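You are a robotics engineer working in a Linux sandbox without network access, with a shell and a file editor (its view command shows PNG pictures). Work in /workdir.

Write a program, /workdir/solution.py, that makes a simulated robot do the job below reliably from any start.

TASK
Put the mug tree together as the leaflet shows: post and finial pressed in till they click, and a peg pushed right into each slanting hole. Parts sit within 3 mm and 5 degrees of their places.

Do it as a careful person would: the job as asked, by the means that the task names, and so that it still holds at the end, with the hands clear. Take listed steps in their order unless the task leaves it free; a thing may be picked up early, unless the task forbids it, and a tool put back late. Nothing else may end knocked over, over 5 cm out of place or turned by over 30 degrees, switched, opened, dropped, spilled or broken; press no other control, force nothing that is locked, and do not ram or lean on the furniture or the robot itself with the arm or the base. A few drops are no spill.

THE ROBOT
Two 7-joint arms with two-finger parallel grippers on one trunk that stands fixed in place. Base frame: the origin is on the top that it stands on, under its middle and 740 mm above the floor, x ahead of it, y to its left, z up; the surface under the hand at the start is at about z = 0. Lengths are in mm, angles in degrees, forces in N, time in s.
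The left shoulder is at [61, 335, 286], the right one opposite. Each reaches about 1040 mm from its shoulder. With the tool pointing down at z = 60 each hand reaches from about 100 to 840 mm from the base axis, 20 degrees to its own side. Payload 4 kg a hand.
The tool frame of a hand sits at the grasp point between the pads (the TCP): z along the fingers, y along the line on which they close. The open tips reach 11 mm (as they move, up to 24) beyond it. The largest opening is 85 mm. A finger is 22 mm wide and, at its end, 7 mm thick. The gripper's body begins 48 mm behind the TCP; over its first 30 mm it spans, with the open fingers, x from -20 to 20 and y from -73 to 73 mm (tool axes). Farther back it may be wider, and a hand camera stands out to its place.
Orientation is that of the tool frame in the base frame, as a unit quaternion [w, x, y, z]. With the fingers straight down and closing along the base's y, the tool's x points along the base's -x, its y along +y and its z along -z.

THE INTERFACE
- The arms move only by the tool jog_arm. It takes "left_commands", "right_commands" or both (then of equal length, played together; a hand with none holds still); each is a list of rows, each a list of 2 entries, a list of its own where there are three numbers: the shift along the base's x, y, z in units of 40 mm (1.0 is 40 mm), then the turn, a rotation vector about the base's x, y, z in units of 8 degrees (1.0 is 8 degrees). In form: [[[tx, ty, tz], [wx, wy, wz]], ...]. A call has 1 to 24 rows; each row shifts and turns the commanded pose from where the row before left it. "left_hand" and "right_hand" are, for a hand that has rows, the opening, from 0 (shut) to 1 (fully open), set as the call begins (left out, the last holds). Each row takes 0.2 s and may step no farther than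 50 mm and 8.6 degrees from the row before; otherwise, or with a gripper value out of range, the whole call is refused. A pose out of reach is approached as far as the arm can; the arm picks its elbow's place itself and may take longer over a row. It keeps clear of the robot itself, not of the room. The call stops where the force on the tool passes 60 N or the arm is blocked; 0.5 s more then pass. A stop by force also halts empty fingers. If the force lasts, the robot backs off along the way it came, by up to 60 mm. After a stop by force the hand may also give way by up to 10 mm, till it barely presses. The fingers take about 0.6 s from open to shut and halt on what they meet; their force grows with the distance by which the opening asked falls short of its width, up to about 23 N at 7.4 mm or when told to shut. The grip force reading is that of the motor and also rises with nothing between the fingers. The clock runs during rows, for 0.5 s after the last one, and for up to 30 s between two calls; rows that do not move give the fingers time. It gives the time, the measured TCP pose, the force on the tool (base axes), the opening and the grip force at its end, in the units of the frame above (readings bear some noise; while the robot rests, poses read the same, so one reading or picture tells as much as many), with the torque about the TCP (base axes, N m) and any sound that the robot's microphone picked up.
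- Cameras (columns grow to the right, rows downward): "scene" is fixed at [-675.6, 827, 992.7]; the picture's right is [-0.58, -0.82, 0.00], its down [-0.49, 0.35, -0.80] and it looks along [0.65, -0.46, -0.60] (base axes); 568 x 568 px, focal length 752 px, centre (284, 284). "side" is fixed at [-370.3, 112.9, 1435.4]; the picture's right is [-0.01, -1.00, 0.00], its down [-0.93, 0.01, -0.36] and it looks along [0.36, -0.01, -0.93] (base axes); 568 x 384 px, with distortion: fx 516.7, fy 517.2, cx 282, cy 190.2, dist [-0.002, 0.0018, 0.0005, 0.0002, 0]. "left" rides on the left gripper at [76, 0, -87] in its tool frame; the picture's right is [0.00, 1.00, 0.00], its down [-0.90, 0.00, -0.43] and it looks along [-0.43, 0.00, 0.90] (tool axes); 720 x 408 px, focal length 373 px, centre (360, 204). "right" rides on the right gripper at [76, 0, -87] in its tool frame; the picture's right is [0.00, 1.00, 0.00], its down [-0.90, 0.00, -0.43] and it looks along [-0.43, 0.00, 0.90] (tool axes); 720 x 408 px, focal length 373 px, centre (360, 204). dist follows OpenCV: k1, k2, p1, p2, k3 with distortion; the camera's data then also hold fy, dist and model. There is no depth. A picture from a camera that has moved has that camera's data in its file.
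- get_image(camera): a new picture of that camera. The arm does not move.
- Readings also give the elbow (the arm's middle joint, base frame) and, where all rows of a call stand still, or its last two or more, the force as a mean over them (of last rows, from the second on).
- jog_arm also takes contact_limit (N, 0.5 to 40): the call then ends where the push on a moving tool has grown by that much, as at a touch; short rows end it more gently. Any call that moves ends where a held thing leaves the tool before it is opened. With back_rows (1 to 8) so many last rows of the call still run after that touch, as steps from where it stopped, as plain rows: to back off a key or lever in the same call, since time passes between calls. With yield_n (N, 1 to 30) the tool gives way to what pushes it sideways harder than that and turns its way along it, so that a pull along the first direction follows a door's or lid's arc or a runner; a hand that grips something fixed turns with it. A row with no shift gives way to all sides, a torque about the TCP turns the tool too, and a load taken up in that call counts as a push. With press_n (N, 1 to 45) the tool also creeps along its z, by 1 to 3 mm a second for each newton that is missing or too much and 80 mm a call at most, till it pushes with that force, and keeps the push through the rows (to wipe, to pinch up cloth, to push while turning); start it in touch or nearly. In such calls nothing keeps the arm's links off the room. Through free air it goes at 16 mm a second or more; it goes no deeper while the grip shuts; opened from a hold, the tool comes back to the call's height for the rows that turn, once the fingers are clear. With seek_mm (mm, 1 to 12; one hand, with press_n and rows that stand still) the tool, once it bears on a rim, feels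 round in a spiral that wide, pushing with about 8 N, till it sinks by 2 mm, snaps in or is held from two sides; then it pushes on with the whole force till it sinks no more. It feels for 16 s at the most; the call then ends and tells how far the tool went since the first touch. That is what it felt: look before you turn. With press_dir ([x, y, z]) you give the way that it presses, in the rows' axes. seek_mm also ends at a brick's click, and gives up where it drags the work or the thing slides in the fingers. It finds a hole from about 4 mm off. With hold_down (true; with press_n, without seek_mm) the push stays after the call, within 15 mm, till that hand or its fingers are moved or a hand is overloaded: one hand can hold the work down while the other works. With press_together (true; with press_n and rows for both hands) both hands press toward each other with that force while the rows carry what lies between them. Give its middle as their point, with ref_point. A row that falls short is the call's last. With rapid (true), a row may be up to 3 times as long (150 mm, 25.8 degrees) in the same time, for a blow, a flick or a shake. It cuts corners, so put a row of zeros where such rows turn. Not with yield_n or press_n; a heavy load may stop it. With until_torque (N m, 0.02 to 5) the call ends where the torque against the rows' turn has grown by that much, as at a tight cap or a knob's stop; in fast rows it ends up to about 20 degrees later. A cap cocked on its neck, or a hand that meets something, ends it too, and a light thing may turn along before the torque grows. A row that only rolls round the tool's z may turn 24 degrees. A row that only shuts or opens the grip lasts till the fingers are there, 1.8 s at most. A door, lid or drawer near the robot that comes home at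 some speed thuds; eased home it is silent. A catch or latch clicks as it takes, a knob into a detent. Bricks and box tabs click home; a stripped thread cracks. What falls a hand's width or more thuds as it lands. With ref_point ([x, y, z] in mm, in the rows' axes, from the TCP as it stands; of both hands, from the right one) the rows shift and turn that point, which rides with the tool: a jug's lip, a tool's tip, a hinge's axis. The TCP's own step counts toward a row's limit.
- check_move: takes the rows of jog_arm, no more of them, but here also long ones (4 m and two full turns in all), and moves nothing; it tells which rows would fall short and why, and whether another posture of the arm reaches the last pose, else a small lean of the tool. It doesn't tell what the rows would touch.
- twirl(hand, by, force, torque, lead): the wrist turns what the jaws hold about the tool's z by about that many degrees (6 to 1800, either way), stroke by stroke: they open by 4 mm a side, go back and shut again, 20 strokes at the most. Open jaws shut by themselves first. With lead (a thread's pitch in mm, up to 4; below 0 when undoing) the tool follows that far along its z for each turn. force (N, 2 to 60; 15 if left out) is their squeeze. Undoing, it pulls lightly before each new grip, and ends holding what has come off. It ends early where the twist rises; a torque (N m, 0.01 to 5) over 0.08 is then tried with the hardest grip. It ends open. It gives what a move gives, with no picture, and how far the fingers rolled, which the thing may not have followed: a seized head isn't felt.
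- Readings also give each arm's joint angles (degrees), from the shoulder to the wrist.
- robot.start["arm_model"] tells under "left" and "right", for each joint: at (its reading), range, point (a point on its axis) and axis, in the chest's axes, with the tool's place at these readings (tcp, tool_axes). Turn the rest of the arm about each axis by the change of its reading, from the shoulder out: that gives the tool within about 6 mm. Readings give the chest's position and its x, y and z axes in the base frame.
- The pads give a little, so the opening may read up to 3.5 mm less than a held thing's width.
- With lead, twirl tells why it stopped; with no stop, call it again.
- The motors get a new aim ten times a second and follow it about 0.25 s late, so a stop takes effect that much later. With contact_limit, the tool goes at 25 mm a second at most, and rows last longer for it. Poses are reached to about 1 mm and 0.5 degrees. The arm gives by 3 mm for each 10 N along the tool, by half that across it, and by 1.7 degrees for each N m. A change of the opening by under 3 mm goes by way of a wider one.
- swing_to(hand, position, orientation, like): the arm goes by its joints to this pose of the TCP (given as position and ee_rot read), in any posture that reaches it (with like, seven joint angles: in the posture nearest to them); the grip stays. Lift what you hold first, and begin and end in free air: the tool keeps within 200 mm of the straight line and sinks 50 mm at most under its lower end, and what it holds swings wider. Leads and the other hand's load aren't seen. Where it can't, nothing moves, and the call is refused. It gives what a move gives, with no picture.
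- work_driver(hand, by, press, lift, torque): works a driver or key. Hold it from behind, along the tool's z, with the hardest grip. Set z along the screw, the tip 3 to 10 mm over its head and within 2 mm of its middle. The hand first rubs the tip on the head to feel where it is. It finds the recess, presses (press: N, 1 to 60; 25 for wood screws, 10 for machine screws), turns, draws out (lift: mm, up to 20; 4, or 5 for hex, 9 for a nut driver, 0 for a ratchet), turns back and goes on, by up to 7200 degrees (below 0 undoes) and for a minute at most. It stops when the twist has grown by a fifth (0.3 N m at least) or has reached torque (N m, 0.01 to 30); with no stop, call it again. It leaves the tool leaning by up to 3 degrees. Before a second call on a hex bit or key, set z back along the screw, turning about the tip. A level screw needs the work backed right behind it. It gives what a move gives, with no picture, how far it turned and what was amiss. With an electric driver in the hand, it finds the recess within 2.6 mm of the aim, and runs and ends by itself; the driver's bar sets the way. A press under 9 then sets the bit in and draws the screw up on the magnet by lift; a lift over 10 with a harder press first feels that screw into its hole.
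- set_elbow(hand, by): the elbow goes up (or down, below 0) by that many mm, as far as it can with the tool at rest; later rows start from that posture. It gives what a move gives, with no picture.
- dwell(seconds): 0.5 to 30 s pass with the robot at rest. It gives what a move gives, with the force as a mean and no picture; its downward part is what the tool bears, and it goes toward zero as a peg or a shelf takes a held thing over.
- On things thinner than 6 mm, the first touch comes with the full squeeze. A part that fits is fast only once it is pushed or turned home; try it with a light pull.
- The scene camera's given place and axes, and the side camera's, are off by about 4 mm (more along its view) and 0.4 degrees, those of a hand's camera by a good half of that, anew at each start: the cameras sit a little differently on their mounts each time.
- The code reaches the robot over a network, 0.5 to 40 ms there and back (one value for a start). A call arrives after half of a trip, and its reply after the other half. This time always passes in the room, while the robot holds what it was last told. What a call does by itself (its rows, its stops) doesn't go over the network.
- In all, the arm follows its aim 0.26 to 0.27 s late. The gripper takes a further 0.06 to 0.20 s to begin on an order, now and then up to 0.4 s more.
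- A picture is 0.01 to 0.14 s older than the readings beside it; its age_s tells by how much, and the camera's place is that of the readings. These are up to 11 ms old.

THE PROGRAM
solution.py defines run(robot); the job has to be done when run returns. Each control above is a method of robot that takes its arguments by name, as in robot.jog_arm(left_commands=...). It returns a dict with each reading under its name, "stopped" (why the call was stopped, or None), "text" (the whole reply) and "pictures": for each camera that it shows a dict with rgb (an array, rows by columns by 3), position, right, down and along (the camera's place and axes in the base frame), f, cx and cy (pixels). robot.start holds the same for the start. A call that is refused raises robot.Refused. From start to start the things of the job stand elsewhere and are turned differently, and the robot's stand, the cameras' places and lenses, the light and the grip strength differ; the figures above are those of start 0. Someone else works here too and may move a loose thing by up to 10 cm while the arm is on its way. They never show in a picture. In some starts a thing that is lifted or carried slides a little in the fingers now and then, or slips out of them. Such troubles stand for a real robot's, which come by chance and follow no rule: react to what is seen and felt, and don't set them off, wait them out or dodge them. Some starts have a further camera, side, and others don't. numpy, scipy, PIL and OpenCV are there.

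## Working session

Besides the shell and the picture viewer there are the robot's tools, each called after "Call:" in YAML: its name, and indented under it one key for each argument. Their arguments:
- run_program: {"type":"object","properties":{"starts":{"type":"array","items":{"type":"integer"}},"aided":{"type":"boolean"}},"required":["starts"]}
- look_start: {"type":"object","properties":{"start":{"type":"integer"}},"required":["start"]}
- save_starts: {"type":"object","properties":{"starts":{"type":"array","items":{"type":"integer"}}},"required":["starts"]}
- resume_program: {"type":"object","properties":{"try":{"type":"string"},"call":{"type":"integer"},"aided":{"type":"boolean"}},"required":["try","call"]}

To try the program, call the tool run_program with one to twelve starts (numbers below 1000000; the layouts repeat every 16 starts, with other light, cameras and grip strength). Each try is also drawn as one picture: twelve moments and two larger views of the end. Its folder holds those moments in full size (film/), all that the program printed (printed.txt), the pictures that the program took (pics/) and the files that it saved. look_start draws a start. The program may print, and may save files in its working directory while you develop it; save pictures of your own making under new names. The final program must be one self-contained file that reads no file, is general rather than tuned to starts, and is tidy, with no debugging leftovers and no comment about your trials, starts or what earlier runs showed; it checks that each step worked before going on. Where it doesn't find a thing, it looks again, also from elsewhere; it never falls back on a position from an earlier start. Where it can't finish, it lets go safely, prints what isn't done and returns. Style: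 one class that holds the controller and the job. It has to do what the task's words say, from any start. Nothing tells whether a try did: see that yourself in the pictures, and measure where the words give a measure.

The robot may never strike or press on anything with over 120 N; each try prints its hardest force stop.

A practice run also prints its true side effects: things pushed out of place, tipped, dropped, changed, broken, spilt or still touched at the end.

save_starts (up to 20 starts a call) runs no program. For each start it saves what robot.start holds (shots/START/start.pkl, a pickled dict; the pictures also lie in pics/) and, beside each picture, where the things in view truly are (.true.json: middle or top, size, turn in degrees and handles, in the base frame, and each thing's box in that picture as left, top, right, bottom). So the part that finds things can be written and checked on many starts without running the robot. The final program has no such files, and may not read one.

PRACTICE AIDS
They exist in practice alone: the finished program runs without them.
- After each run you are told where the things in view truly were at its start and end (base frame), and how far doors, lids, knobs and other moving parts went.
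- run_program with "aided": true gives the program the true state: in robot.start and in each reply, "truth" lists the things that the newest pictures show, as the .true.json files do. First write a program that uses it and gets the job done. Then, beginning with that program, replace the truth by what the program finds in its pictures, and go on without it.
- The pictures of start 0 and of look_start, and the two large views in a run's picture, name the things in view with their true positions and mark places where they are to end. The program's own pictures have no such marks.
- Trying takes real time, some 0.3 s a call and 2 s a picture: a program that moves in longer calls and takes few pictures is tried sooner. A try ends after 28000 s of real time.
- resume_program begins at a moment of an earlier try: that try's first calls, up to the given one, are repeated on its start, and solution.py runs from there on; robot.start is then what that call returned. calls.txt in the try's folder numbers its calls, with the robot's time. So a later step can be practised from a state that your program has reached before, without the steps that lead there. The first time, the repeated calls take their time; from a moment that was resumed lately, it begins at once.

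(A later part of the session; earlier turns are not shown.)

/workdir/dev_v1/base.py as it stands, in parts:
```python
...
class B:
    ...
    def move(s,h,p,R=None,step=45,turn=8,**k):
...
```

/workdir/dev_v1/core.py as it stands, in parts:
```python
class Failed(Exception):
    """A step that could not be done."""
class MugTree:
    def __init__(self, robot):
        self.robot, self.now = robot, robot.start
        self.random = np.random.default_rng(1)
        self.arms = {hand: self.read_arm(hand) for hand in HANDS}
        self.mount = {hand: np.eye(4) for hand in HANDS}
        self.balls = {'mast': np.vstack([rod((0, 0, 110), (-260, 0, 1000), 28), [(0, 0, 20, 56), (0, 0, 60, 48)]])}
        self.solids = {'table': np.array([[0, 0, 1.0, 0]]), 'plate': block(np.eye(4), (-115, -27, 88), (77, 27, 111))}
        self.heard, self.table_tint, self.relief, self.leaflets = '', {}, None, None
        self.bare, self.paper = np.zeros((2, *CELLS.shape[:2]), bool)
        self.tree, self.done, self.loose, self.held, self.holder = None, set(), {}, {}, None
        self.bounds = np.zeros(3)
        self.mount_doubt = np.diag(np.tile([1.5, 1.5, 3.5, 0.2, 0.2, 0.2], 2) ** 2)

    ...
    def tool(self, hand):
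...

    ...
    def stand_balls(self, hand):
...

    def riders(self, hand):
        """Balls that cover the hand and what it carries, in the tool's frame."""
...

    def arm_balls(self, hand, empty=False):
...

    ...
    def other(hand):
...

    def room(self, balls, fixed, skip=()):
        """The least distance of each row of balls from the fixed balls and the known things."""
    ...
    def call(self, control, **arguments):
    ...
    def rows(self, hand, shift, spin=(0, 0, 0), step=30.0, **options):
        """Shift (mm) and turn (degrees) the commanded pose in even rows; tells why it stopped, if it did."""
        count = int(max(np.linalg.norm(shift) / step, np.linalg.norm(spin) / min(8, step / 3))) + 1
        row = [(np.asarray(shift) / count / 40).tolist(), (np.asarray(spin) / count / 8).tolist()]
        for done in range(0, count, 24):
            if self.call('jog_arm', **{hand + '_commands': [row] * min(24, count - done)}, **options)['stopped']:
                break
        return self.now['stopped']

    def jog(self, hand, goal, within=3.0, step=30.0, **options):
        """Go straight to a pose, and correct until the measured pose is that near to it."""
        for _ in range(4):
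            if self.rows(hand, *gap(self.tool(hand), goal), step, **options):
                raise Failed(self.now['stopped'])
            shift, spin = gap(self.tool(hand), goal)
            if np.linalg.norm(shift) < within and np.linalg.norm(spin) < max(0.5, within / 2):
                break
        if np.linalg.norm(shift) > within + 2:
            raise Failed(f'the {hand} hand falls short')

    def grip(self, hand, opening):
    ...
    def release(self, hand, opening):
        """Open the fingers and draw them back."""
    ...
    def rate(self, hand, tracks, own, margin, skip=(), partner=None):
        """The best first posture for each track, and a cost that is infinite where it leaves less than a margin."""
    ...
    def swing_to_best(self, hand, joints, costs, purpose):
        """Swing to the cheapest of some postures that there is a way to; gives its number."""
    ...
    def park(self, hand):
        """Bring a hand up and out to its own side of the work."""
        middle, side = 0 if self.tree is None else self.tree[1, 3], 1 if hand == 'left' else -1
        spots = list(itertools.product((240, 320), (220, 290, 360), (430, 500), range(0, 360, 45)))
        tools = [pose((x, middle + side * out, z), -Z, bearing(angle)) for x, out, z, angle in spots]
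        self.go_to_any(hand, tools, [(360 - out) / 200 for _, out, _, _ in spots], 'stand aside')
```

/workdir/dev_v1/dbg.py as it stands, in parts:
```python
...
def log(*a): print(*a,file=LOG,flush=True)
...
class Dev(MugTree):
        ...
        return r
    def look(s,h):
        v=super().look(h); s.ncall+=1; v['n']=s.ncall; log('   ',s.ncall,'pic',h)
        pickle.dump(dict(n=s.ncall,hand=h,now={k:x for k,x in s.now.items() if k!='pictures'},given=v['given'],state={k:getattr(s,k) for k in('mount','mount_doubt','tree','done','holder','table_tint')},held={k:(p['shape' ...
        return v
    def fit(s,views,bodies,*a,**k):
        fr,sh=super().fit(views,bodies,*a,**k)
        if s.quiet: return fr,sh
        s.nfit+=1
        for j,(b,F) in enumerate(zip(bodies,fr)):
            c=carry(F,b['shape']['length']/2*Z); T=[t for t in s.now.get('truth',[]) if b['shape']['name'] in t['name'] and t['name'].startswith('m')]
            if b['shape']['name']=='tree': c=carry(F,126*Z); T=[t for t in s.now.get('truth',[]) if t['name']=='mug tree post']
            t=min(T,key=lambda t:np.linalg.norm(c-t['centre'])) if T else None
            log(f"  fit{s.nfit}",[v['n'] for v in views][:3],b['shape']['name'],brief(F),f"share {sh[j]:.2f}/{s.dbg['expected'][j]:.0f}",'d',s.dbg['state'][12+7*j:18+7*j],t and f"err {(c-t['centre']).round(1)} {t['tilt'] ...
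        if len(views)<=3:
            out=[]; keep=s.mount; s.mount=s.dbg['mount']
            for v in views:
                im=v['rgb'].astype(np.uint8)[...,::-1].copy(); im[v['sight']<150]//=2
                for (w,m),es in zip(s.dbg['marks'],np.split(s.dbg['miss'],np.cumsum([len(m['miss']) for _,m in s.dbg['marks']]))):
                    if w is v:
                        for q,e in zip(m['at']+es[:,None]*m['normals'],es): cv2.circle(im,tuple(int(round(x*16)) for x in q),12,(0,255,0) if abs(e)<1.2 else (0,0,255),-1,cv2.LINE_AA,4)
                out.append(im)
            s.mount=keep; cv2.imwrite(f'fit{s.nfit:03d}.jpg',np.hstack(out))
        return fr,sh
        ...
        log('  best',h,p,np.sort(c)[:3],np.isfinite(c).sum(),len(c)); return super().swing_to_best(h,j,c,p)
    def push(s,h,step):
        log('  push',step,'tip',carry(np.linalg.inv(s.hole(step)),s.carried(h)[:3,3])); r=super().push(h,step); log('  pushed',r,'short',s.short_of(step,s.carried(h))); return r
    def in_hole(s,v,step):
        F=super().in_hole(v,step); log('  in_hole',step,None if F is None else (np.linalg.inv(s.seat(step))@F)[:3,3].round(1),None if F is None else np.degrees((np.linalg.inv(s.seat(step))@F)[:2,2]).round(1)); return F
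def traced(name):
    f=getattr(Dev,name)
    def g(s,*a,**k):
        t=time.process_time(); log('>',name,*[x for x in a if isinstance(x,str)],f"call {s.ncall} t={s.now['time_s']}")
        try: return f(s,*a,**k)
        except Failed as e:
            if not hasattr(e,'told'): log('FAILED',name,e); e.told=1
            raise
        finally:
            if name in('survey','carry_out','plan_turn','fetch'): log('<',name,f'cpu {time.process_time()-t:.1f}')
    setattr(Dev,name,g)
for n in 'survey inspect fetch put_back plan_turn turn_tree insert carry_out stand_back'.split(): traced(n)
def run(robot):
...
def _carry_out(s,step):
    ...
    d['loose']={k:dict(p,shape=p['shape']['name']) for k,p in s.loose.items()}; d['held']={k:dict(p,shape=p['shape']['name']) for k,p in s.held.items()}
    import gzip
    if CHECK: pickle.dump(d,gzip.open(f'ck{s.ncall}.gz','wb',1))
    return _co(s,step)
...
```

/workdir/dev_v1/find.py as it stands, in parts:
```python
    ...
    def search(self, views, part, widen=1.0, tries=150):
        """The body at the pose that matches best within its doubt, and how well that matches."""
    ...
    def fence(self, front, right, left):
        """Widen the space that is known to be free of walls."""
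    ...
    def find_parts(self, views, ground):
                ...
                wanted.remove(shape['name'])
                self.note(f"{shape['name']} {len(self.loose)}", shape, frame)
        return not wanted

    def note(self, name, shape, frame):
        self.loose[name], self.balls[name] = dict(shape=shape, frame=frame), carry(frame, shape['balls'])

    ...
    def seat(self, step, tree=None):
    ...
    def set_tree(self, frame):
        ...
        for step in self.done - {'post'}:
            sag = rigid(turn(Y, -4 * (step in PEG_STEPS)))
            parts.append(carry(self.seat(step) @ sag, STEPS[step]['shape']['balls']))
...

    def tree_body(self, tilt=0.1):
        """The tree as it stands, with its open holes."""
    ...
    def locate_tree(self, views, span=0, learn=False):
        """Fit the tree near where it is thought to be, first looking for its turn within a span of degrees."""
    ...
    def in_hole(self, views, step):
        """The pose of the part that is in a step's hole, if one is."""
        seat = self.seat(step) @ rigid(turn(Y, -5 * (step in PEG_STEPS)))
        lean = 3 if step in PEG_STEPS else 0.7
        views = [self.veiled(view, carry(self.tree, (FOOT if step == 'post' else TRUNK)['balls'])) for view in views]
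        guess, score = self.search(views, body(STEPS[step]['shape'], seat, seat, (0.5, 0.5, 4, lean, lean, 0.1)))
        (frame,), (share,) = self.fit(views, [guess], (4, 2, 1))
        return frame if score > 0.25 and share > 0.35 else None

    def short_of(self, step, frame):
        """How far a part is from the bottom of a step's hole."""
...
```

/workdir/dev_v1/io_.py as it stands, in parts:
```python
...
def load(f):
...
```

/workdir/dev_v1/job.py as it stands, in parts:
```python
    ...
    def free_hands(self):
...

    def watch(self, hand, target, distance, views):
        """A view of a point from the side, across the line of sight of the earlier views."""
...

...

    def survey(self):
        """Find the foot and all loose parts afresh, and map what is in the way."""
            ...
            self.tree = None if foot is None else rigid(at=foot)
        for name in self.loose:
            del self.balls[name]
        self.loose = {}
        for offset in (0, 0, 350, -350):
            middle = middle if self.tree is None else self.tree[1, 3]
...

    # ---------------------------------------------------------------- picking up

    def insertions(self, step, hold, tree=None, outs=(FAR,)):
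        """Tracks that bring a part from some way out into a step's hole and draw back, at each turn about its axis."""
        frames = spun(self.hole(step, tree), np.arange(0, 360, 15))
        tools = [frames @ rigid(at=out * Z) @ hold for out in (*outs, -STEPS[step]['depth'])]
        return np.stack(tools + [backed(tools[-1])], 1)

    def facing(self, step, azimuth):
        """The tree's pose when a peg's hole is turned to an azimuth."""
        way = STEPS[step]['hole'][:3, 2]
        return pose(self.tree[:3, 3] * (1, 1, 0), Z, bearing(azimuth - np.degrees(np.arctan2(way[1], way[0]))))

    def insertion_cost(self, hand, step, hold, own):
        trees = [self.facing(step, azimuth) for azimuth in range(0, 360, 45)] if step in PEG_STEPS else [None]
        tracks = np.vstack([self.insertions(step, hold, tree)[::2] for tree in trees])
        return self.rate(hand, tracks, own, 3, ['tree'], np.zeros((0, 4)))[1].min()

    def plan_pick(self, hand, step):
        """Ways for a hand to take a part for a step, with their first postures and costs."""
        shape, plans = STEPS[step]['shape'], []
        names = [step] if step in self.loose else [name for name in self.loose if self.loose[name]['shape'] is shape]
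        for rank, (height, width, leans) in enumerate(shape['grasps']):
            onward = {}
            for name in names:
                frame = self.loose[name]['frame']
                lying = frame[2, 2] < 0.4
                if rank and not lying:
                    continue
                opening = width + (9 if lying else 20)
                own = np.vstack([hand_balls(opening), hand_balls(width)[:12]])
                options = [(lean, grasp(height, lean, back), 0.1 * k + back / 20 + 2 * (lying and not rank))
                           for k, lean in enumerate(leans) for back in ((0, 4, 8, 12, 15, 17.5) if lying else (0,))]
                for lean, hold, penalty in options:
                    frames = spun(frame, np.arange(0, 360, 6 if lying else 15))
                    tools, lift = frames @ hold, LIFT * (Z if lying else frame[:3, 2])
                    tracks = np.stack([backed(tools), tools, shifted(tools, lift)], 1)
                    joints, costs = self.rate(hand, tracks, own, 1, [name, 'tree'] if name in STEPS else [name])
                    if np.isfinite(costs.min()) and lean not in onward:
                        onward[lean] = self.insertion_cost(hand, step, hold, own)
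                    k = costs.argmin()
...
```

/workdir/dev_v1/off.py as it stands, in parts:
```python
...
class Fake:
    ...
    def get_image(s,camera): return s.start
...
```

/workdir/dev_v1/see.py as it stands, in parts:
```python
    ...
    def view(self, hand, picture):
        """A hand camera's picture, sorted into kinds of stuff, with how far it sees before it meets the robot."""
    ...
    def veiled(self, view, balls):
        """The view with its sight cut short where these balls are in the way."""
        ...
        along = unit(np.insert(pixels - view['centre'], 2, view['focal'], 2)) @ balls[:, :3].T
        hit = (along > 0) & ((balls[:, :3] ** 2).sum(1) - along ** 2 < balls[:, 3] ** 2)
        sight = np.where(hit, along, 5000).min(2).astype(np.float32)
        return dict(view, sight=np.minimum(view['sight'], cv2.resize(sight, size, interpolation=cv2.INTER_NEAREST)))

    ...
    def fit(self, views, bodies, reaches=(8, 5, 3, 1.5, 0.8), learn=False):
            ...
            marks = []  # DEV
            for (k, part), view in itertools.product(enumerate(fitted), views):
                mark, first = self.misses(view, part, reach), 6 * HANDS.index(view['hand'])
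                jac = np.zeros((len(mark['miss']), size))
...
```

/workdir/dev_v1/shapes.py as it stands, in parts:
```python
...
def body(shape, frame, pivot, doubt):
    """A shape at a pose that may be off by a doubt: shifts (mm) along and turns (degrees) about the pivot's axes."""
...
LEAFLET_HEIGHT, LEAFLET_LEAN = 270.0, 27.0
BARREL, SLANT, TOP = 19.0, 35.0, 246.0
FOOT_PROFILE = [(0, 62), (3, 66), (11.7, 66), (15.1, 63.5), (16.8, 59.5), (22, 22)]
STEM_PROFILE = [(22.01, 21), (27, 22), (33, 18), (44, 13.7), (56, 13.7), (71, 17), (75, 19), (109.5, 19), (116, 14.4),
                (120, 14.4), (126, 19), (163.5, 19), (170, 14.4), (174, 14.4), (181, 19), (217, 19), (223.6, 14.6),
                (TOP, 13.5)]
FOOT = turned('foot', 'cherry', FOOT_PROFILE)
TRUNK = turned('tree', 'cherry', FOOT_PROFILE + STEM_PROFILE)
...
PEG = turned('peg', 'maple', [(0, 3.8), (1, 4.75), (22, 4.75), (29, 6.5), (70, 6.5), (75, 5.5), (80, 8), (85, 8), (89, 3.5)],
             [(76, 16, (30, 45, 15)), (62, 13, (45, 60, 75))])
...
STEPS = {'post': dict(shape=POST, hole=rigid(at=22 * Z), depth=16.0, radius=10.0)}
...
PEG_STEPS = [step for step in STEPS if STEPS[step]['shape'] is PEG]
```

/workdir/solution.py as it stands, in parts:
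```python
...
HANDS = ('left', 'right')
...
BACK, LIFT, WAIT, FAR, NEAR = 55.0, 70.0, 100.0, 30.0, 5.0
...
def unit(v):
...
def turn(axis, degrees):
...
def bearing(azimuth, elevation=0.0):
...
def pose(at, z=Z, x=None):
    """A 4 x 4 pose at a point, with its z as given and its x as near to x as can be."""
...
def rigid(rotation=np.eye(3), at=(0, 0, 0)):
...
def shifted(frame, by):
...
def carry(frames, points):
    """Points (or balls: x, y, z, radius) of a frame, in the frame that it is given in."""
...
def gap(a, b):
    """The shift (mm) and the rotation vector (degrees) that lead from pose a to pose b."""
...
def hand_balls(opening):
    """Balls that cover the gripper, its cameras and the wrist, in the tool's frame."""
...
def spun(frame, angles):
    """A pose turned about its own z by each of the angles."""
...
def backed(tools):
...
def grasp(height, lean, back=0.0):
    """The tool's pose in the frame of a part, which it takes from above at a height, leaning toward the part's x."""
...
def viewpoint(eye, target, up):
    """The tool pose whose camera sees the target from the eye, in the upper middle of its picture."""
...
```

```bash
cd /workdir && python3 - <<'E'
import json,glob
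for n in (9,3,5):
    seen={}
    for f in glob.glob(f'shots/{n}/pics/*.true.json'):
        for t in json.load(open(f))['things']:
            if t['name'].startswith(('maple','mug')): seen[tuple(t['centre'])]=(t['name'][-4:],t['centre'],t['yaw'],t['tilt'])
    print(n,list(seen.values()))
E
python3 - <<'E'
p='/workdir/dev/job.py'; s=open(p).read()
head=s[:s.index('    def watch(')]
survey=s[s.index('    def survey('):s.index('    # ---------------------------------------------------------------- picking up')]
new=head+'''    def watch(self, hand, target, distance, across, sweep=np.zeros((0, 4))):
        """A view of a point from the side, square to some directions, and clear of balls that the other hand will sweep."""
        ways = np.array([bearing(angle, rise) for angle in range(0, 360, 15) for rise in (8, 20, 33, 46, 60)])
        sights = np.insert(target + np.linspace(25, distance, 16)[:, None] * ways[:, None], 3, 0, 2)
        partner = np.vstack([self.arm_balls(self.other(hand), empty=True), sweep])
        upright = np.hypot(*(target - self.tree[:3, 3])[:2]) < BARREL
        ways = ways[self.room(sights, np.vstack([partner, *map(self.stand_balls, HANDS)]), ['tree'] * int(upright)) > 8]
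        square = (unit(ways * (1, 1, 0)) @ unit(np.reshape(across, (-1, 3)) * (1, 1, 0)).T) ** 2
        tools = [viewpoint(target + (distance + extra) * way, target, up) for way in ways for extra in (0, 70)
                 for up in (Z, -Z, np.cross(Z, way), np.cross(way, Z))]
        penalties = 2 * (ways[:, 2] ** 2 + square.sum(1))[:, None] + np.repeat((0, 0.4), 4)
        joints, costs = self.rate(hand, np.array(tools)[:, None], self.riders(hand), 15, (), partner)
        self.swing_to_best(hand, joints, costs + penalties.ravel(), 'watch from the side')
        return self.look(hand)

    def inspect(self):
        """Look the tree over from several sides, and take stock of what sits well in its holes."""
        views, middle = [], self.tree[:3, 3] + 160 * Z
        for hand in (2 * self.free_hands())[:2]:
            for _ in range(2 if self.done - {'post'} else 1):
                views.append(self.watch(hand, middle, 280, [view['given'][:3, 3] - middle for view in views]))
            self.park(hand)
        self.locate_tree(views, 180, learn=True)
        for step in list(STEPS)[1:]:
            frame, was_done = self.in_hole(views, step), step in self.done
            self.done.discard(step)
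            self.forget(step)
            if frame is None:
                continue
            if self.short_of(step, frame) < 2 and (self.askew(step, frame) < 4.75 if step in PEG_STEPS else was_done):
                self.done.add(step)
            else:
                self.note(step, STEPS[step]['shape'], frame @ rigid(turn(Z, FACET / 2)))
        self.set_tree(self.tree)

'''+survey+'''    # ---------------------------------------------------------------- picking up

    def insertions(self, step, hold, tree=None):
        """Tracks that bring a part from some way out into a step's hole and draw back, at each turn about its axis."""
        frames = spun(self.hole(step, tree), np.arange(0, 360, FACET))
        tools = [frames @ rigid(at=out * Z) @ hold for out in (FAR, -STEPS[step]['depth'])]
        return np.stack(tools + [backed(tools[-1])], 1)

    def rate_insertions(self, hand, step, hold, width, tracks):
        """Postures and costs for such tracks, with the other arm taken to be out of the way."""
        balls = STEPS[step]['shape']['balls']
        outside = carry(np.linalg.inv(hold), balls[balls[:, 2] > STEPS[step]['depth'] + 25])
        return self.rate(hand, tracks, np.vstack([hand_balls(width + 20), outside]), 3, [step], np.zeros((0, 4)))

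    def plan_pick(self, hand, step):
        """Ways for a hand to take a part for a step, with their first postures and costs."""
        shape, plans, onward = STEPS[step]['shape'], [], {}
        names = [step] if step in self.loose else [name for name in self.loose.keys() - STEPS if self.loose[name]['shape'] is shape]
        for name, (rank, (height, width, leans)) in itertools.product(sorted(names), enumerate(shape['grasps'])):
            frame = self.loose[name]['frame']
            lying = frame[2, 2] < 0.4
            if rank and not lying:
                continue
            opening = width + (9 if lying else 20)
            own = np.vstack([hand_balls(opening), hand_balls(width)[:12]])
            frames = spun(frame, np.arange(0, 360, 6 if lying else FACET))
            for (k, lean), back in itertools.product(enumerate(leans), (0, 4, 8, 12, 15, 17.5) if lying else (0,)):
                hold, lift = grasp(height, lean, back), LIFT * (Z if lying else frame[:3, 2]) * (name != step)
                tools = frames @ hold
                last = frames @ rigid(turn(Z, -FACET / 2)) @ hold if name == step else shifted(tools, lift)
                joints, costs = self.rate(hand, np.stack([backed(tools), tools, last], 1), own, 1, [name])
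                if np.isfinite(costs.min()) and name != step and (rank, lean) not in onward:
                    onward[rank, lean] = self.rate_insertions(hand, step, hold, width, self.insertions(step, hold))[1].min()
                best = costs.argmin()
                cost = costs[best] + 0.1 * k + back / 20 + 2 * (lying and not rank) + onward.get((rank, lean), 0)
                plans.append(dict(name=name, shape=shape, hand=hand, grasp=hold, width=width, opening=opening,
                                  frame=frames[best], lift=lift, joints=joints[best], cost=cost))
        return plans

    def fetch(self, step):
        """Take a part for a step with the hand that can best put it in; gives that hand."""
        plans = [plan for hand in HANDS for plan in self.plan_pick(hand, step)]
        if not plans:
            raise Failed(f'no loose part is to be found for the {step}')
        first = min(plans, key=lambda plan: plan['cost'])
        hand = first['hand']
        plans = [plan for plan in plans if plan['hand'] == hand]
        self.grip(hand, first['opening'])
        plan = plans[self.swing_to_best(hand, *([plan[key] for plan in plans] for key in ('joints', 'cost')), f'take the {step}')]
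        shape, views = plan['shape'], [self.look(hand)]
        middle = rigid(at=carry(plan['frame'], shape['length'] / 2 * Z))
        (frame,), (share,) = self.fit(self.past_tree(views), [body(shape, plan['frame'], middle, (3, 3, 0.7, 0.7, 0.7, 2))])
        if share < 0.35:
            raise Failed(f"the {shape['name']} is not where it was")
        frame = pose(frame[:3, 3], frame[:3, 2], plan['frame'][:3, 0])
        self.grip(hand, plan['opening'])
        try:
            self.jog(hand, backed(frame @ plan['grasp']))
            self.jog(hand, frame @ plan['grasp'], 1.0, 10, contact_limit=8)
            self.take(hand, plan, frame)
        except Failed:
            self.release(hand, plan['opening'])
            raise
        self.forget(plan['name'])
        if plan['name'] != step:
            self.move(hand, 0.35 * plan['lift'], step=5)
            self.move(hand, 0.65 * plan['lift'], step=15)
            self.measure(hand, [self.look(hand)])
        return hand

    def take(self, hand, part, frame):
        """Close the fingers on a part that is at this pose."""
        if abs(self.grip(hand, 0) - part['width'] + 1) > 4:
            raise Failed(f"the fingers missed the {part['shape']['name']}")
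        self.held[hand] = dict(part, grasp=np.linalg.inv(frame) @ self.tool(hand))

    def carried(self, hand):
        return self.tool(hand) @ np.linalg.inv(self.held[hand]['grasp'])

    def measure(self, hand, views, tilt=None):
        """See how the part sits between the fingers; given a doubt of the tree's tilt, also how the tree stands."""
        part, before = self.held[hand], self.carried(hand)
        guess = dict(body(part['shape'], before, self.tool(hand), (2.5, 0.7, 2.5, 1.5, 5, 1.5)), views=self.past_tree(views))
        for widen, tries in ((0.5, 100), (4, 600)):
            bodies = [self.search(guess['views'], guess, widen, tries)[0]] + ([self.tree_body(tilt)] if tilt else [])
            frames, shares = self.fit(views, bodies, (5, 3, 1.5, 0.8))
            if shares[0] > 0.45:
                break
        if self.opening(hand) < 5 or shares[0] < 0.3:
            raise Failed(f"the {part['shape']['name']} is not to be seen in the hand")
        part['grasp'] = np.linalg.inv(pose(frames[0][:3, 3], frames[0][:3, 2], before[:3, 0])) @ self.tool(hand)
        if tilt:
            if shares[1] < 0.3:
                raise Failed('the tree is not where it was')
            self.set_tree(frames[1])

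    def put_back(self, hand):
        """Set the held part down where it was taken from."""
        part = self.held[hand]
        tools = spun(part['frame'], np.arange(0, 360, 10)) @ part['grasp']
        tracks = np.stack([shifted(tools, part['lift']), tools, backed(tools)], 1)
        k = self.swing_to_best(hand, *self.rate(hand, tracks, hand_balls(part['opening']), -2), 'put the part down')
        self.rows(hand, *gap(self.tool(hand), tools[k]), 10, contact_limit=5)
        self.release(hand, part['opening'])

    # ---------------------------------------------------------------- turning the tree

    def effort(self, trees):
        """For poses of the tree, how hard the worst of the open peg holes is to reach."""
        steps, hold, here, costs = [step for step in PEG_STEPS if step not in self.done], grasp(76, 30), self.tree, []
        tracks = np.vstack([self.insertions(step, hold, tree) for tree in trees for step in steps])
        self.balls['tree'] = carry(trees[0], TRUNK['balls'])
        for hand in HANDS:
            costs.append(self.rate_insertions(hand, steps[0], hold, 16, tracks)[1].reshape(len(trees), len(steps), -1).min(2))
        self.set_tree(here)
        return np.min(costs, 0).max(1)

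    def best_stand(self):
        """The turn and the shift of the tree that bring its open holes within easy reach."""
        angles = np.array(sorted(range(-90, 90, 15), key=abs))
        stands = np.vstack([self.stand_balls(hand) for hand in HANDS])
        for shift in [0 * X] + [35 * bearing(angle) for angle in range(0, 360, 60)]:
            tree = shifted(self.tree, shift)
            if shift.any() and self.room(carry(shifted(tree, 8 * Z), FOOT['balls']), stands, ['tree', 'table']) < 0:
                continue
            costs = self.effort(spun(tree, angles)) + 0.3 * (angles != 0) + abs(angles) / 600
            if np.isfinite(costs.min()):
                return angles[costs.argmin()], shift
        raise Failed('the holes of the post are out of reach')

    def turn_tree(self):
        """Lift the tree by its neck and set it down turned, if some hole is hard to reach as it stands."""
        if self.effort([self.tree])[0] < (3 if self.done - {'post'} else 1.4):
            return
        angle, shift = self.best_stand()
        if not angle and not shift.any():
            return
        grips = spun(pose(self.tree[:3, 3] + (TOP - 2) * Z, -Z), np.arange(0, 360, 30))
        moves = [shifted(grips @ rigid(turn(Z, -share * angle)), share * shift) for share in np.linspace(0, 1, 4)]
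        tracks = np.stack([backed(grips), *moves, backed(moves[-1])], 1)
        rated = {hand: self.rate(hand, tracks, hand_balls(44), 3, ['tree']) for hand in self.free_hands()}
        hand = min(rated, key=lambda hand: rated[hand][1].min())
        self.grip(hand, 44)
        first = grips[self.swing_to_best(hand, *rated[hand], 'turn the tree')]
        self.locate_tree([self.look(hand)])
        try:
            self.jog(hand, rigid(first[:3, :3], self.tree[:3, 3] + (TOP - 2) * Z), 1.0, 10, contact_limit=8)
            if not 24 < self.grip(hand, 0) < 32:
                raise Failed('the fingers missed the neck of the post')
            hold = np.linalg.inv(self.tool(hand)) @ self.tree
            self.move(hand, 4 * Z)
            self.move(hand, shift, angle * Z, 18)
            self.move(hand, -5 * Z, step=2)
            self.set_tree(self.tool(hand) @ hold)
        finally:
            self.release(hand, 44)
        self.inspect()

    # ---------------------------------------------------------------- putting in

    def lined_up(self, hand, step, out):
        """The nearest tool pose that has the part on its hole's axis, this far before the mouth."""
        hole, x = self.hole(step), self.carried(hand)[:3, 0]
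        roll = np.degrees(np.arctan2(x @ hole[:3, 1], x @ hole[:3, 0]))
        roll = FACET * np.floor(roll / FACET + 0.4) if step in PEG_STEPS else roll
        return hole @ rigid(turn(Z, roll), out * Z) @ self.held[hand]['grasp']

    def watch_hole(self, hand, step):
        """Set the free hand's camera where it sees the part go in from the side; gives both cameras' views."""
        own, hole, home = self.look(hand), self.hole(step), self.lined_up(hand, step, -STEPS[step]['depth'])
        across = hole[:3, 2] if step in PEG_STEPS else own['given'][:3, 3] - hole[:3, 3]
        sweep = np.vstack([carry(tool, hand_balls(self.held[hand]['opening'])) for tool in (home, backed(home))])
        return [own, self.watch(self.other(hand), carry(hole, 25 * Z), 190, across, sweep)]

    def both_views(self):
        self.call('dwell', seconds=0.5)
        return [self.view(hand, self.robot.get_image(camera=hand)['pictures'][hand]) for hand in HANDS]

    def offer(self, hand, step):
        """Bring the part just before its hole and line it up by sight."""
        part = self.held[hand]
        self.swing_to_best(hand, *self.rate_insertions(hand, step, part['grasp'], part['width'],
                                                       self.insertions(step, part['grasp'])), f'put in the {step}')
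        self.measure(hand, self.watch_hole(hand, step), 0.1)
        for _ in range(3):
            self.jog(hand, self.lined_up(hand, step, NEAR), 1.5, 10, contact_limit=6)
            self.measure(hand, self.both_views(), 0.1)
            shift, spin = gap(self.tool(hand), self.lined_up(hand, step, NEAR))
            if np.linalg.norm(shift) < 3 and np.linalg.norm(spin) < 2:
                break
        self.jog(hand, self.lined_up(hand, step, NEAR), 0.7, 10)

    def press(self, hand, step):
        """Press the post or the finial down in short moves; tells whether it clicked."""
        start, travel = self.tool(hand)[:3, 3], self.short_of(step, self.carried(hand))
        rest, self.heard = self.call('dwell', seconds=0.5)[hand + '_force'][2], ''
        moved, force = np.zeros(3), 0.0
        while 'snap' not in self.heard and -moved[2] < travel + 5 and force < (5 if -moved[2] < travel - 4 else 14):
            if self.rows(hand, -3 * Z - moved * (0.6, 0.6, 0) * (force < 2), step=2):
                return False
            moved, force = self.tool(hand)[:3, 3] - start, self.now[hand + '_force'][2] - rest
        self.rows(hand, max(force - 2, 0) / 2 * Z)
        return 'snap' in self.heard

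    def slide(self, hand, step):
        """Slide a peg in by stages, seeing after each that it moved and the tree did not; tells whether it is home."""
        depth, tree = STEPS[step]['depth'], self.tree
        for stage in (4.0, depth + 0.6):
            if depth - self.short_of(step, self.carried(hand)) < stage + 1.5:
                self.move(hand, *gap(self.tool(hand), self.lined_up(hand, step, -stage)), 1.5)
                self.measure(hand, self.both_views(), 1.0)
                tip = carry(np.linalg.inv(self.hole(step)), self.carried(hand)[:3, 3])
                self.set_tree(pose(self.tree[:3, 3] * (1, 1, 0), Z, self.tree[:3, 0]))
                if np.hypot(*tip[:2]) > 2 or -tip[2] < stage - 1.8:
                    return False
        return True

    def let_settle(self, hand, step, twist):
        """Open the fingers round a peg and see how it rests; if it hangs too low, take it again to twist it."""
        part, roll = self.held[hand], self.carried(hand)[:3, 0]
        self.grip(hand, part['opening'])
        del self.held[hand]
        frame = self.in_hole(self.both_views(), step)
        if frame is not None and twist and (self.sag(step, frame) > 3.5 or self.short_of(step, frame) > 1.2):
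            self.take(hand, part, pose(frame[:3, 3], frame[:3, 2], roll) @ rigid(turn(Z, twist)))
            self.measure(hand, self.both_views(), 0.3)
            return False
        self.release(hand, part['opening'])
        if frame is None:
            raise Failed(f'the {step} did not stay in')
        return True

    def insert(self, hand, step):
        """Put the held part right into its hole and let go, drawing back and aiming anew where it catches."""
        twists, opening = [FACET / 2, FACET / 4, FACET / 2], self.held[hand]['opening']
        try:
            if self.inside(hand, step):
                self.measure(hand, self.watch_hole(hand, step), 0.3)
            for _ in range(7):
                if not self.inside(hand, step):
                    self.offer(hand, step)
                if not (self.slide if step in PEG_STEPS else self.press)(hand, step):
                    self.draw_out(hand, step)
                elif step not in PEG_STEPS:
                    return self.release(hand, opening)
                elif self.let_settle(hand, step, twists.pop(0) if twists else 0):
                    return
            raise Failed(f'the {step} will not go in')
        except Failed:
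            if hand in self.held and self.inside(hand, step, FAR / 2):
                self.draw_out(hand, step)
            raise

    def inside(self, hand, step, out=0.0):
        """Whether the held part's tip is in a step's hole, or less than so far before it."""
        tip = carry(np.linalg.inv(self.hole(step)), self.carried(hand)[:3, 3])
        return np.hypot(*tip[:2]) < 15 and -30 < tip[2] < out

    def draw_out(self, hand, step):
        way = self.hole(step)[:3, 2]
        self.rows(hand, max(FAR + STEPS[step]['depth'] - self.short_of(step, self.carried(hand)), 0) * way, step=2.5)

    def carry_out(self, step):
        """One step of the leaflet, from picking up its part to seeing that it stays in."""
        for hand in list(self.held):
            if self.held[hand]['shape'] is not STEPS[step]['shape'] or step in self.loose:
                self.put_back(hand)
        if step in PEG_STEPS and step not in self.loose:
            self.turn_tree()
        hand = next(iter(self.held), None) or self.fetch(step)
        self.insert(hand, step)
        self.done.add(step)
        self.set_tree(self.tree)
        self.stand_back()
        if step not in PEG_STEPS or self.done >= set(PEG_STEPS):
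            self.inspect()

    # ---------------------------------------------------------------- the job

    def stand_back(self):
        """Bring both hands out of the way, keeping hold of a part that is carried."""
        self.held = {hand: part for hand, part in self.held.items() if self.opening(hand) > 5}
        if self.tree is None:
            for hand in HANDS:
                self.rows(hand, max(10, 400 - self.tool(hand)[2, 3]) * Z, step=45)
            balls = np.vstack([self.arm_balls(hand) for hand in HANDS] + [self.stand_balls(hand) + (400, 0, 0, 100) for hand in HANDS])
            low, high = (balls[:, :2] - balls[:, 3:]).min(0) - 25, (balls[:, :2] + balls[:, 3:]).max(0) + 25
            self.fence(high[0], low[1], high[1])
            return
        for hand in sorted(HANDS, key=lambda hand: -self.tool(hand)[2, 3]):
            self.park(hand)
            if hand not in self.held and self.opening(hand) < 80:
                self.grip(hand, 85)

    def assemble(self):
        setbacks, attempts = Counter(), Counter()
        while len(self.done) < len(STEPS) and max(setbacks.values(), default=0) < 5:
            try:
                self.stand_back()
                self.survey()
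                while step := next((step for step in STEPS if step not in self.done and attempts[step] < 4), None):
                    self.carry_out(step)
                    attempts[step] += 1
                break
            except Failed as failure:
                print(f'Looking again, since {failure}.')
                setbacks[len(self.done)] += 1
        for action in [partial(self.put_back, hand) for hand in self.held] + [self.stand_back]:
            try:
                action()
            except Failed as failure:
                print(f'Could not clear away, since {failure}.')
        missing = [step for step in STEPS if step not in self.done]
        print(f"Not done: {', '.join(missing)}." if missing else 'The mug tree is put together.')
'''
new=new.replace('''        for name in self.loose:
            del self.balls[name]
        self.loose = {}
''','''        for name in list(self.loose):
            self.forget(name)
''')
open(p,'w').write(new)

p='/workdir/dev/core.py'; s=open(p).read()
s=s.replace("self.tree, self.done, self.loose, self.held, self.holder = None, set(), {}, {}, None","self.tree, self.done, self.loose, self.held = None, set(), {}, {}")
s=s.replace('''    def jog(self, hand, goal,''','''    def move(self, *arguments, **options):
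        if self.rows(*arguments, **options):
            raise Failed(self.now['stopped'])

    def jog(self, hand, goal,''').replace('''            if self.rows(hand, *gap(self.tool(hand), goal), step, **options):
                raise Failed(self.now['stopped'])
''','''            self.move(hand, *gap(self.tool(hand), goal), step, **options)
''')
s=s.replace("np.linalg.norm(spin) / min(8, step / 3)","np.linalg.norm(spin) / min(8, max(step / 3, 1))")
s=s.replace('''        tools = [pose((x, middle + side * out, z), -Z, bearing(angle)) for x, out, z, angle in spots]
''','''        tools = [pose((x, middle + side * out, z), -Z, bearing(angle)) for x, out, z, angle in spots]
        if np.abs(np.array(tools) - self.tool(hand)).max((1, 2)).min() < 2 and self.tool(hand)[2, 2] < -0.99:
            return
''')
open(p,'w').write(s)

p='/workdir/dev/see.py'; s=open(p).read()
s=s.replace('''        hit = (along > 0) & ((balls[:, :3] ** 2).sum(1) - along ** 2 < balls[:, 3] ** 2)
        sight = np.where(hit, along, 5000).min(2).astype(np.float32)
''','''        chord = balls[:, 3] ** 2 - (balls[:, :3] ** 2).sum(1) + along ** 2
        sight = np.where((along > 0) & (chord > 0), along - np.sqrt(abs(chord)), 5000).min(2).astype(np.float32)
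''').replace('''            for (k, part), view in itertools.product(enumerate(fitted), views):
''','''            for k, part, view in [(k, part, view) for k, part in enumerate(fitted) for view in part.get('views', views)]:
''')
open(p,'w').write(s)

p='/workdir/dev/find.py'; s=open(p).read()
s=s.replace('''        views = [self.veiled(view, carry(self.tree, (FOOT if step == 'post' else TRUNK)['balls'])) for view in views]
''','''        views = self.past_tree(views)
''').replace('''    def in_hole(''','''    def past_tree(self, views):
        """The views without what the foot and the post hide."""
        return [self.veiled(view, carry(self.tree, (TRUNK if 'post' in self.done else FOOT)['balls'])) for view in views]

    def in_hole(''').replace("rigid(turn(Y, -5 * (step in PEG_STEPS)))","rigid(turn(Y, -4 * (step in PEG_STEPS)))")
s=s.replace('''        return frame if score > 0.25 and share > 0.35 else None''','''        return pose(frame[:3, 3], frame[:3, 2], seat[:3, 0]) if score > 0.25 and share > 0.35 else None''')
s+='''
    def sag(self, step, frame):
        """By how many degrees a peg hangs below its hole's axis."""
        return SLANT - np.degrees(np.arcsin(frame[2, 2]))

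    def askew(self, step, frame):
        """The angle between a peg and its hole; it has no more play to the side than it has downward."""
        sag = self.sag(step, frame)
        return np.hypot(sag, min(sag, abs(np.degrees(frame[:3, 2] @ self.hole(step)[:3, 1]))))
'''
s=s.replace('''                self.note(f"{shape['name']} {len(self.loose)}", shape, frame)
''','''                self.note(f"{shape['name']} {len(self.loose)}", shape, frame)
        self.square_pegs()
''').replace('''    def note(''','''    def square_pegs(self):
        """Pegs that stand in their board are taken to be turned like its rows."""
        pegs = [part for part in self.loose.values() if part['shape'] is PEG and part['frame'][2, 2] > 0.95]
        steps = [complex(*(a['frame'] - b['frame'])[:2, 3]) for a, b in itertools.combinations(pegs, 2)]
        row = np.degrees(np.angle(sum(step ** 4 for step in steps if abs(np.log(abs(step) / 76)) > 0.2 and abs(step) < 114))) / 4
        for peg in pegs:
            peg['frame'] = pose(peg['frame'][:3, 3], peg['frame'][:3, 2], bearing(row))

    def forget(self, name):
        self.loose.pop(name, None)
        self.balls.pop(name, None)

    def note(''')
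open(p,'w').write(s)
p='/workdir/dev/shapes.py'; s=open(p).read()
s=s.replace("BARREL, SLANT, TOP = 19.0, 35.0, 246.0\n","BARREL, SLANT, TOP = 19.0, 35.0, 246.0\n# A peg's tenon has facets this many degrees wide; it sags least in its hole when it rests on an edge between two.\nFACET = 30.0\n")
open(p,'w').write(s)

p='/workdir/dev/dbg.py'; s=open(p).read()
s=s.replace("'holder',","")
a=s.index("    def push("); b=s.index("def traced")
s=s[:a]+'''    def view(s,h,p):
        v=super().view(h,p); s.ncall+=1; v['n']=s.ncall
        pickle.dump(dict(n=s.ncall,hand=h,now={k:x for k,x in s.now.items() if k!='pictures'},given=v['given'],state={k:getattr(s,k) for k in('mount','mount_doubt','tree','done','table_tint')},held={k:(p['shape']['name'],p['grasp']) for k,p in s.held.items()}),LOOKS); LOOKS.flush()
        return v
    def measure(s,h,v,tilt=None):
        super().measure(h,v,tilt)
        if tilt: log('  tip',carry(np.linalg.inv(s.hole(s.step)),s.carried(h)[:3,3]),'lean',np.degrees((np.linalg.inv(s.hole(s.step))@s.carried(h))[:2,2]),'tree tilt',np.degrees(s.tree[:2,2]))
    def in_hole(s,v,step):
        s.quiet=len(v)>2 or len(s.done)<2 and step!=getattr(s,'step',0); F=super().in_hole(v,step); s.quiet=0
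        if F is None: return F
        R=np.linalg.inv(s.seat(step))@F; c=carry(F,44.5*Z); T=[t for t in s.now.get('truth',[]) if t['name']=='maple peg' and np.linalg.norm(c-t['centre'])<8]; r=''
        if T and step in PEG_STEPS:
            d=np.radians(T[0]['yaw'])-np.arctan2(F[1,2],F[0,2]); r=f"TRUE tilt {T[0]['tilt']} roll {(np.degrees(np.arctan2(np.sin(d),-np.cos(d)/F[2,2]))+15)%30-15:.0f}"
        log('  in_hole',step,R[:3,3].round(1),np.degrees(R[:2,2]).round(1),f'sag {s.sag(step,F):.2f} askew {s.askew(step,F):.2f}' if step in PEG_STEPS else '','sd',s.dbg['sd'][15:17],r); return F
    def effort(s,t):
        r=super().effort(t); log('  effort',r); return r
'''+s[b:]
a=s.index("    def look(s,h):"); b=s.index("    def fit(s")
s=s[:a]+s[b:]
s=s.replace("if w is v:","if w['n']==v['n']:").replace("'survey inspect fetch put_back plan_turn turn_tree insert carry_out stand_back'","'survey inspect fetch put_back turn_tree offer slide press let_settle draw_out carry_out'").replace("('survey','carry_out','plan_turn','fetch')","('survey','carry_out')")
s=s.replace("    import gzip\n","    import gzip; s.step=step\n")
open(p,'w').write(s)
E
./mk.sh ck; grep -n 'holder' solution.py; python3 -m pyflakes solution.py 2>/dev/null | head
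```

```text
9 [('foot', [128.0, 35.0, 11.0], -91.0, 0), (' peg', [12.0, 218.0, 45.0], -86.0, 0), (' peg', [14.0, 164.0, 45.0], -92.0, 0), (' peg', [67.0, 220.0, 45.0], -83.0, 0), (' peg', [69.0, 166.0, 45.0], -94.0, 0), (' peg', [122.0, 222.0, 45.0], -102.0, 0), (' peg', [124.0, 168.0, 45.0], -89.0, 0), ('post', [274.0, 66.0, 21.0], 2.0, 91), ('nial', [-1.0, -151.0, 24.0], 111.0, 0)]
3 [('foot', [202.0, 56.0, 11.0], 14.0, 0), (' peg', [179.0, 243.0, 45.0], -84.0, 0), (' peg', [184.0, 189.0, 45.0], -84.0, 0), (' peg', [234.0, 249.0, 45.0], -84.0, 0), (' peg', [239.0, 195.0, 45.0], -84.0, 0), (' peg', [288.0, 254.0, 45.0], -84.0, 0), (' peg', [294.0, 201.0, 45.0], -84.0, 0), ('post', [350.0, 48.0, 20.0], 175.0, 91), ('nial', [124.0, -179.0, 32.0], -68.0, 0)]
5 [('foot', [245.0, 37.0, 11.0], 96.0, 0), (' peg', [-3.0, 163.0, 45.0], -81.0, 0), (' peg', [5.0, 109.0, 45.0], -81.0, 0), (' peg', [51.0, 171.0, 45.0], -81.0, 0), (' peg', [60.0, 118.0, 45.0], -81.0, 0), (' peg', [106.0, 179.0, 45.0], -81.0, 0), (' peg', [114.0, 126.0, 45.0], -81.0, 0), ('post', [159.0, 18.0, 20.0], 0.0, 91), ('nial', [194.0, -158.0, 32.0], -80.0, 0)]
```

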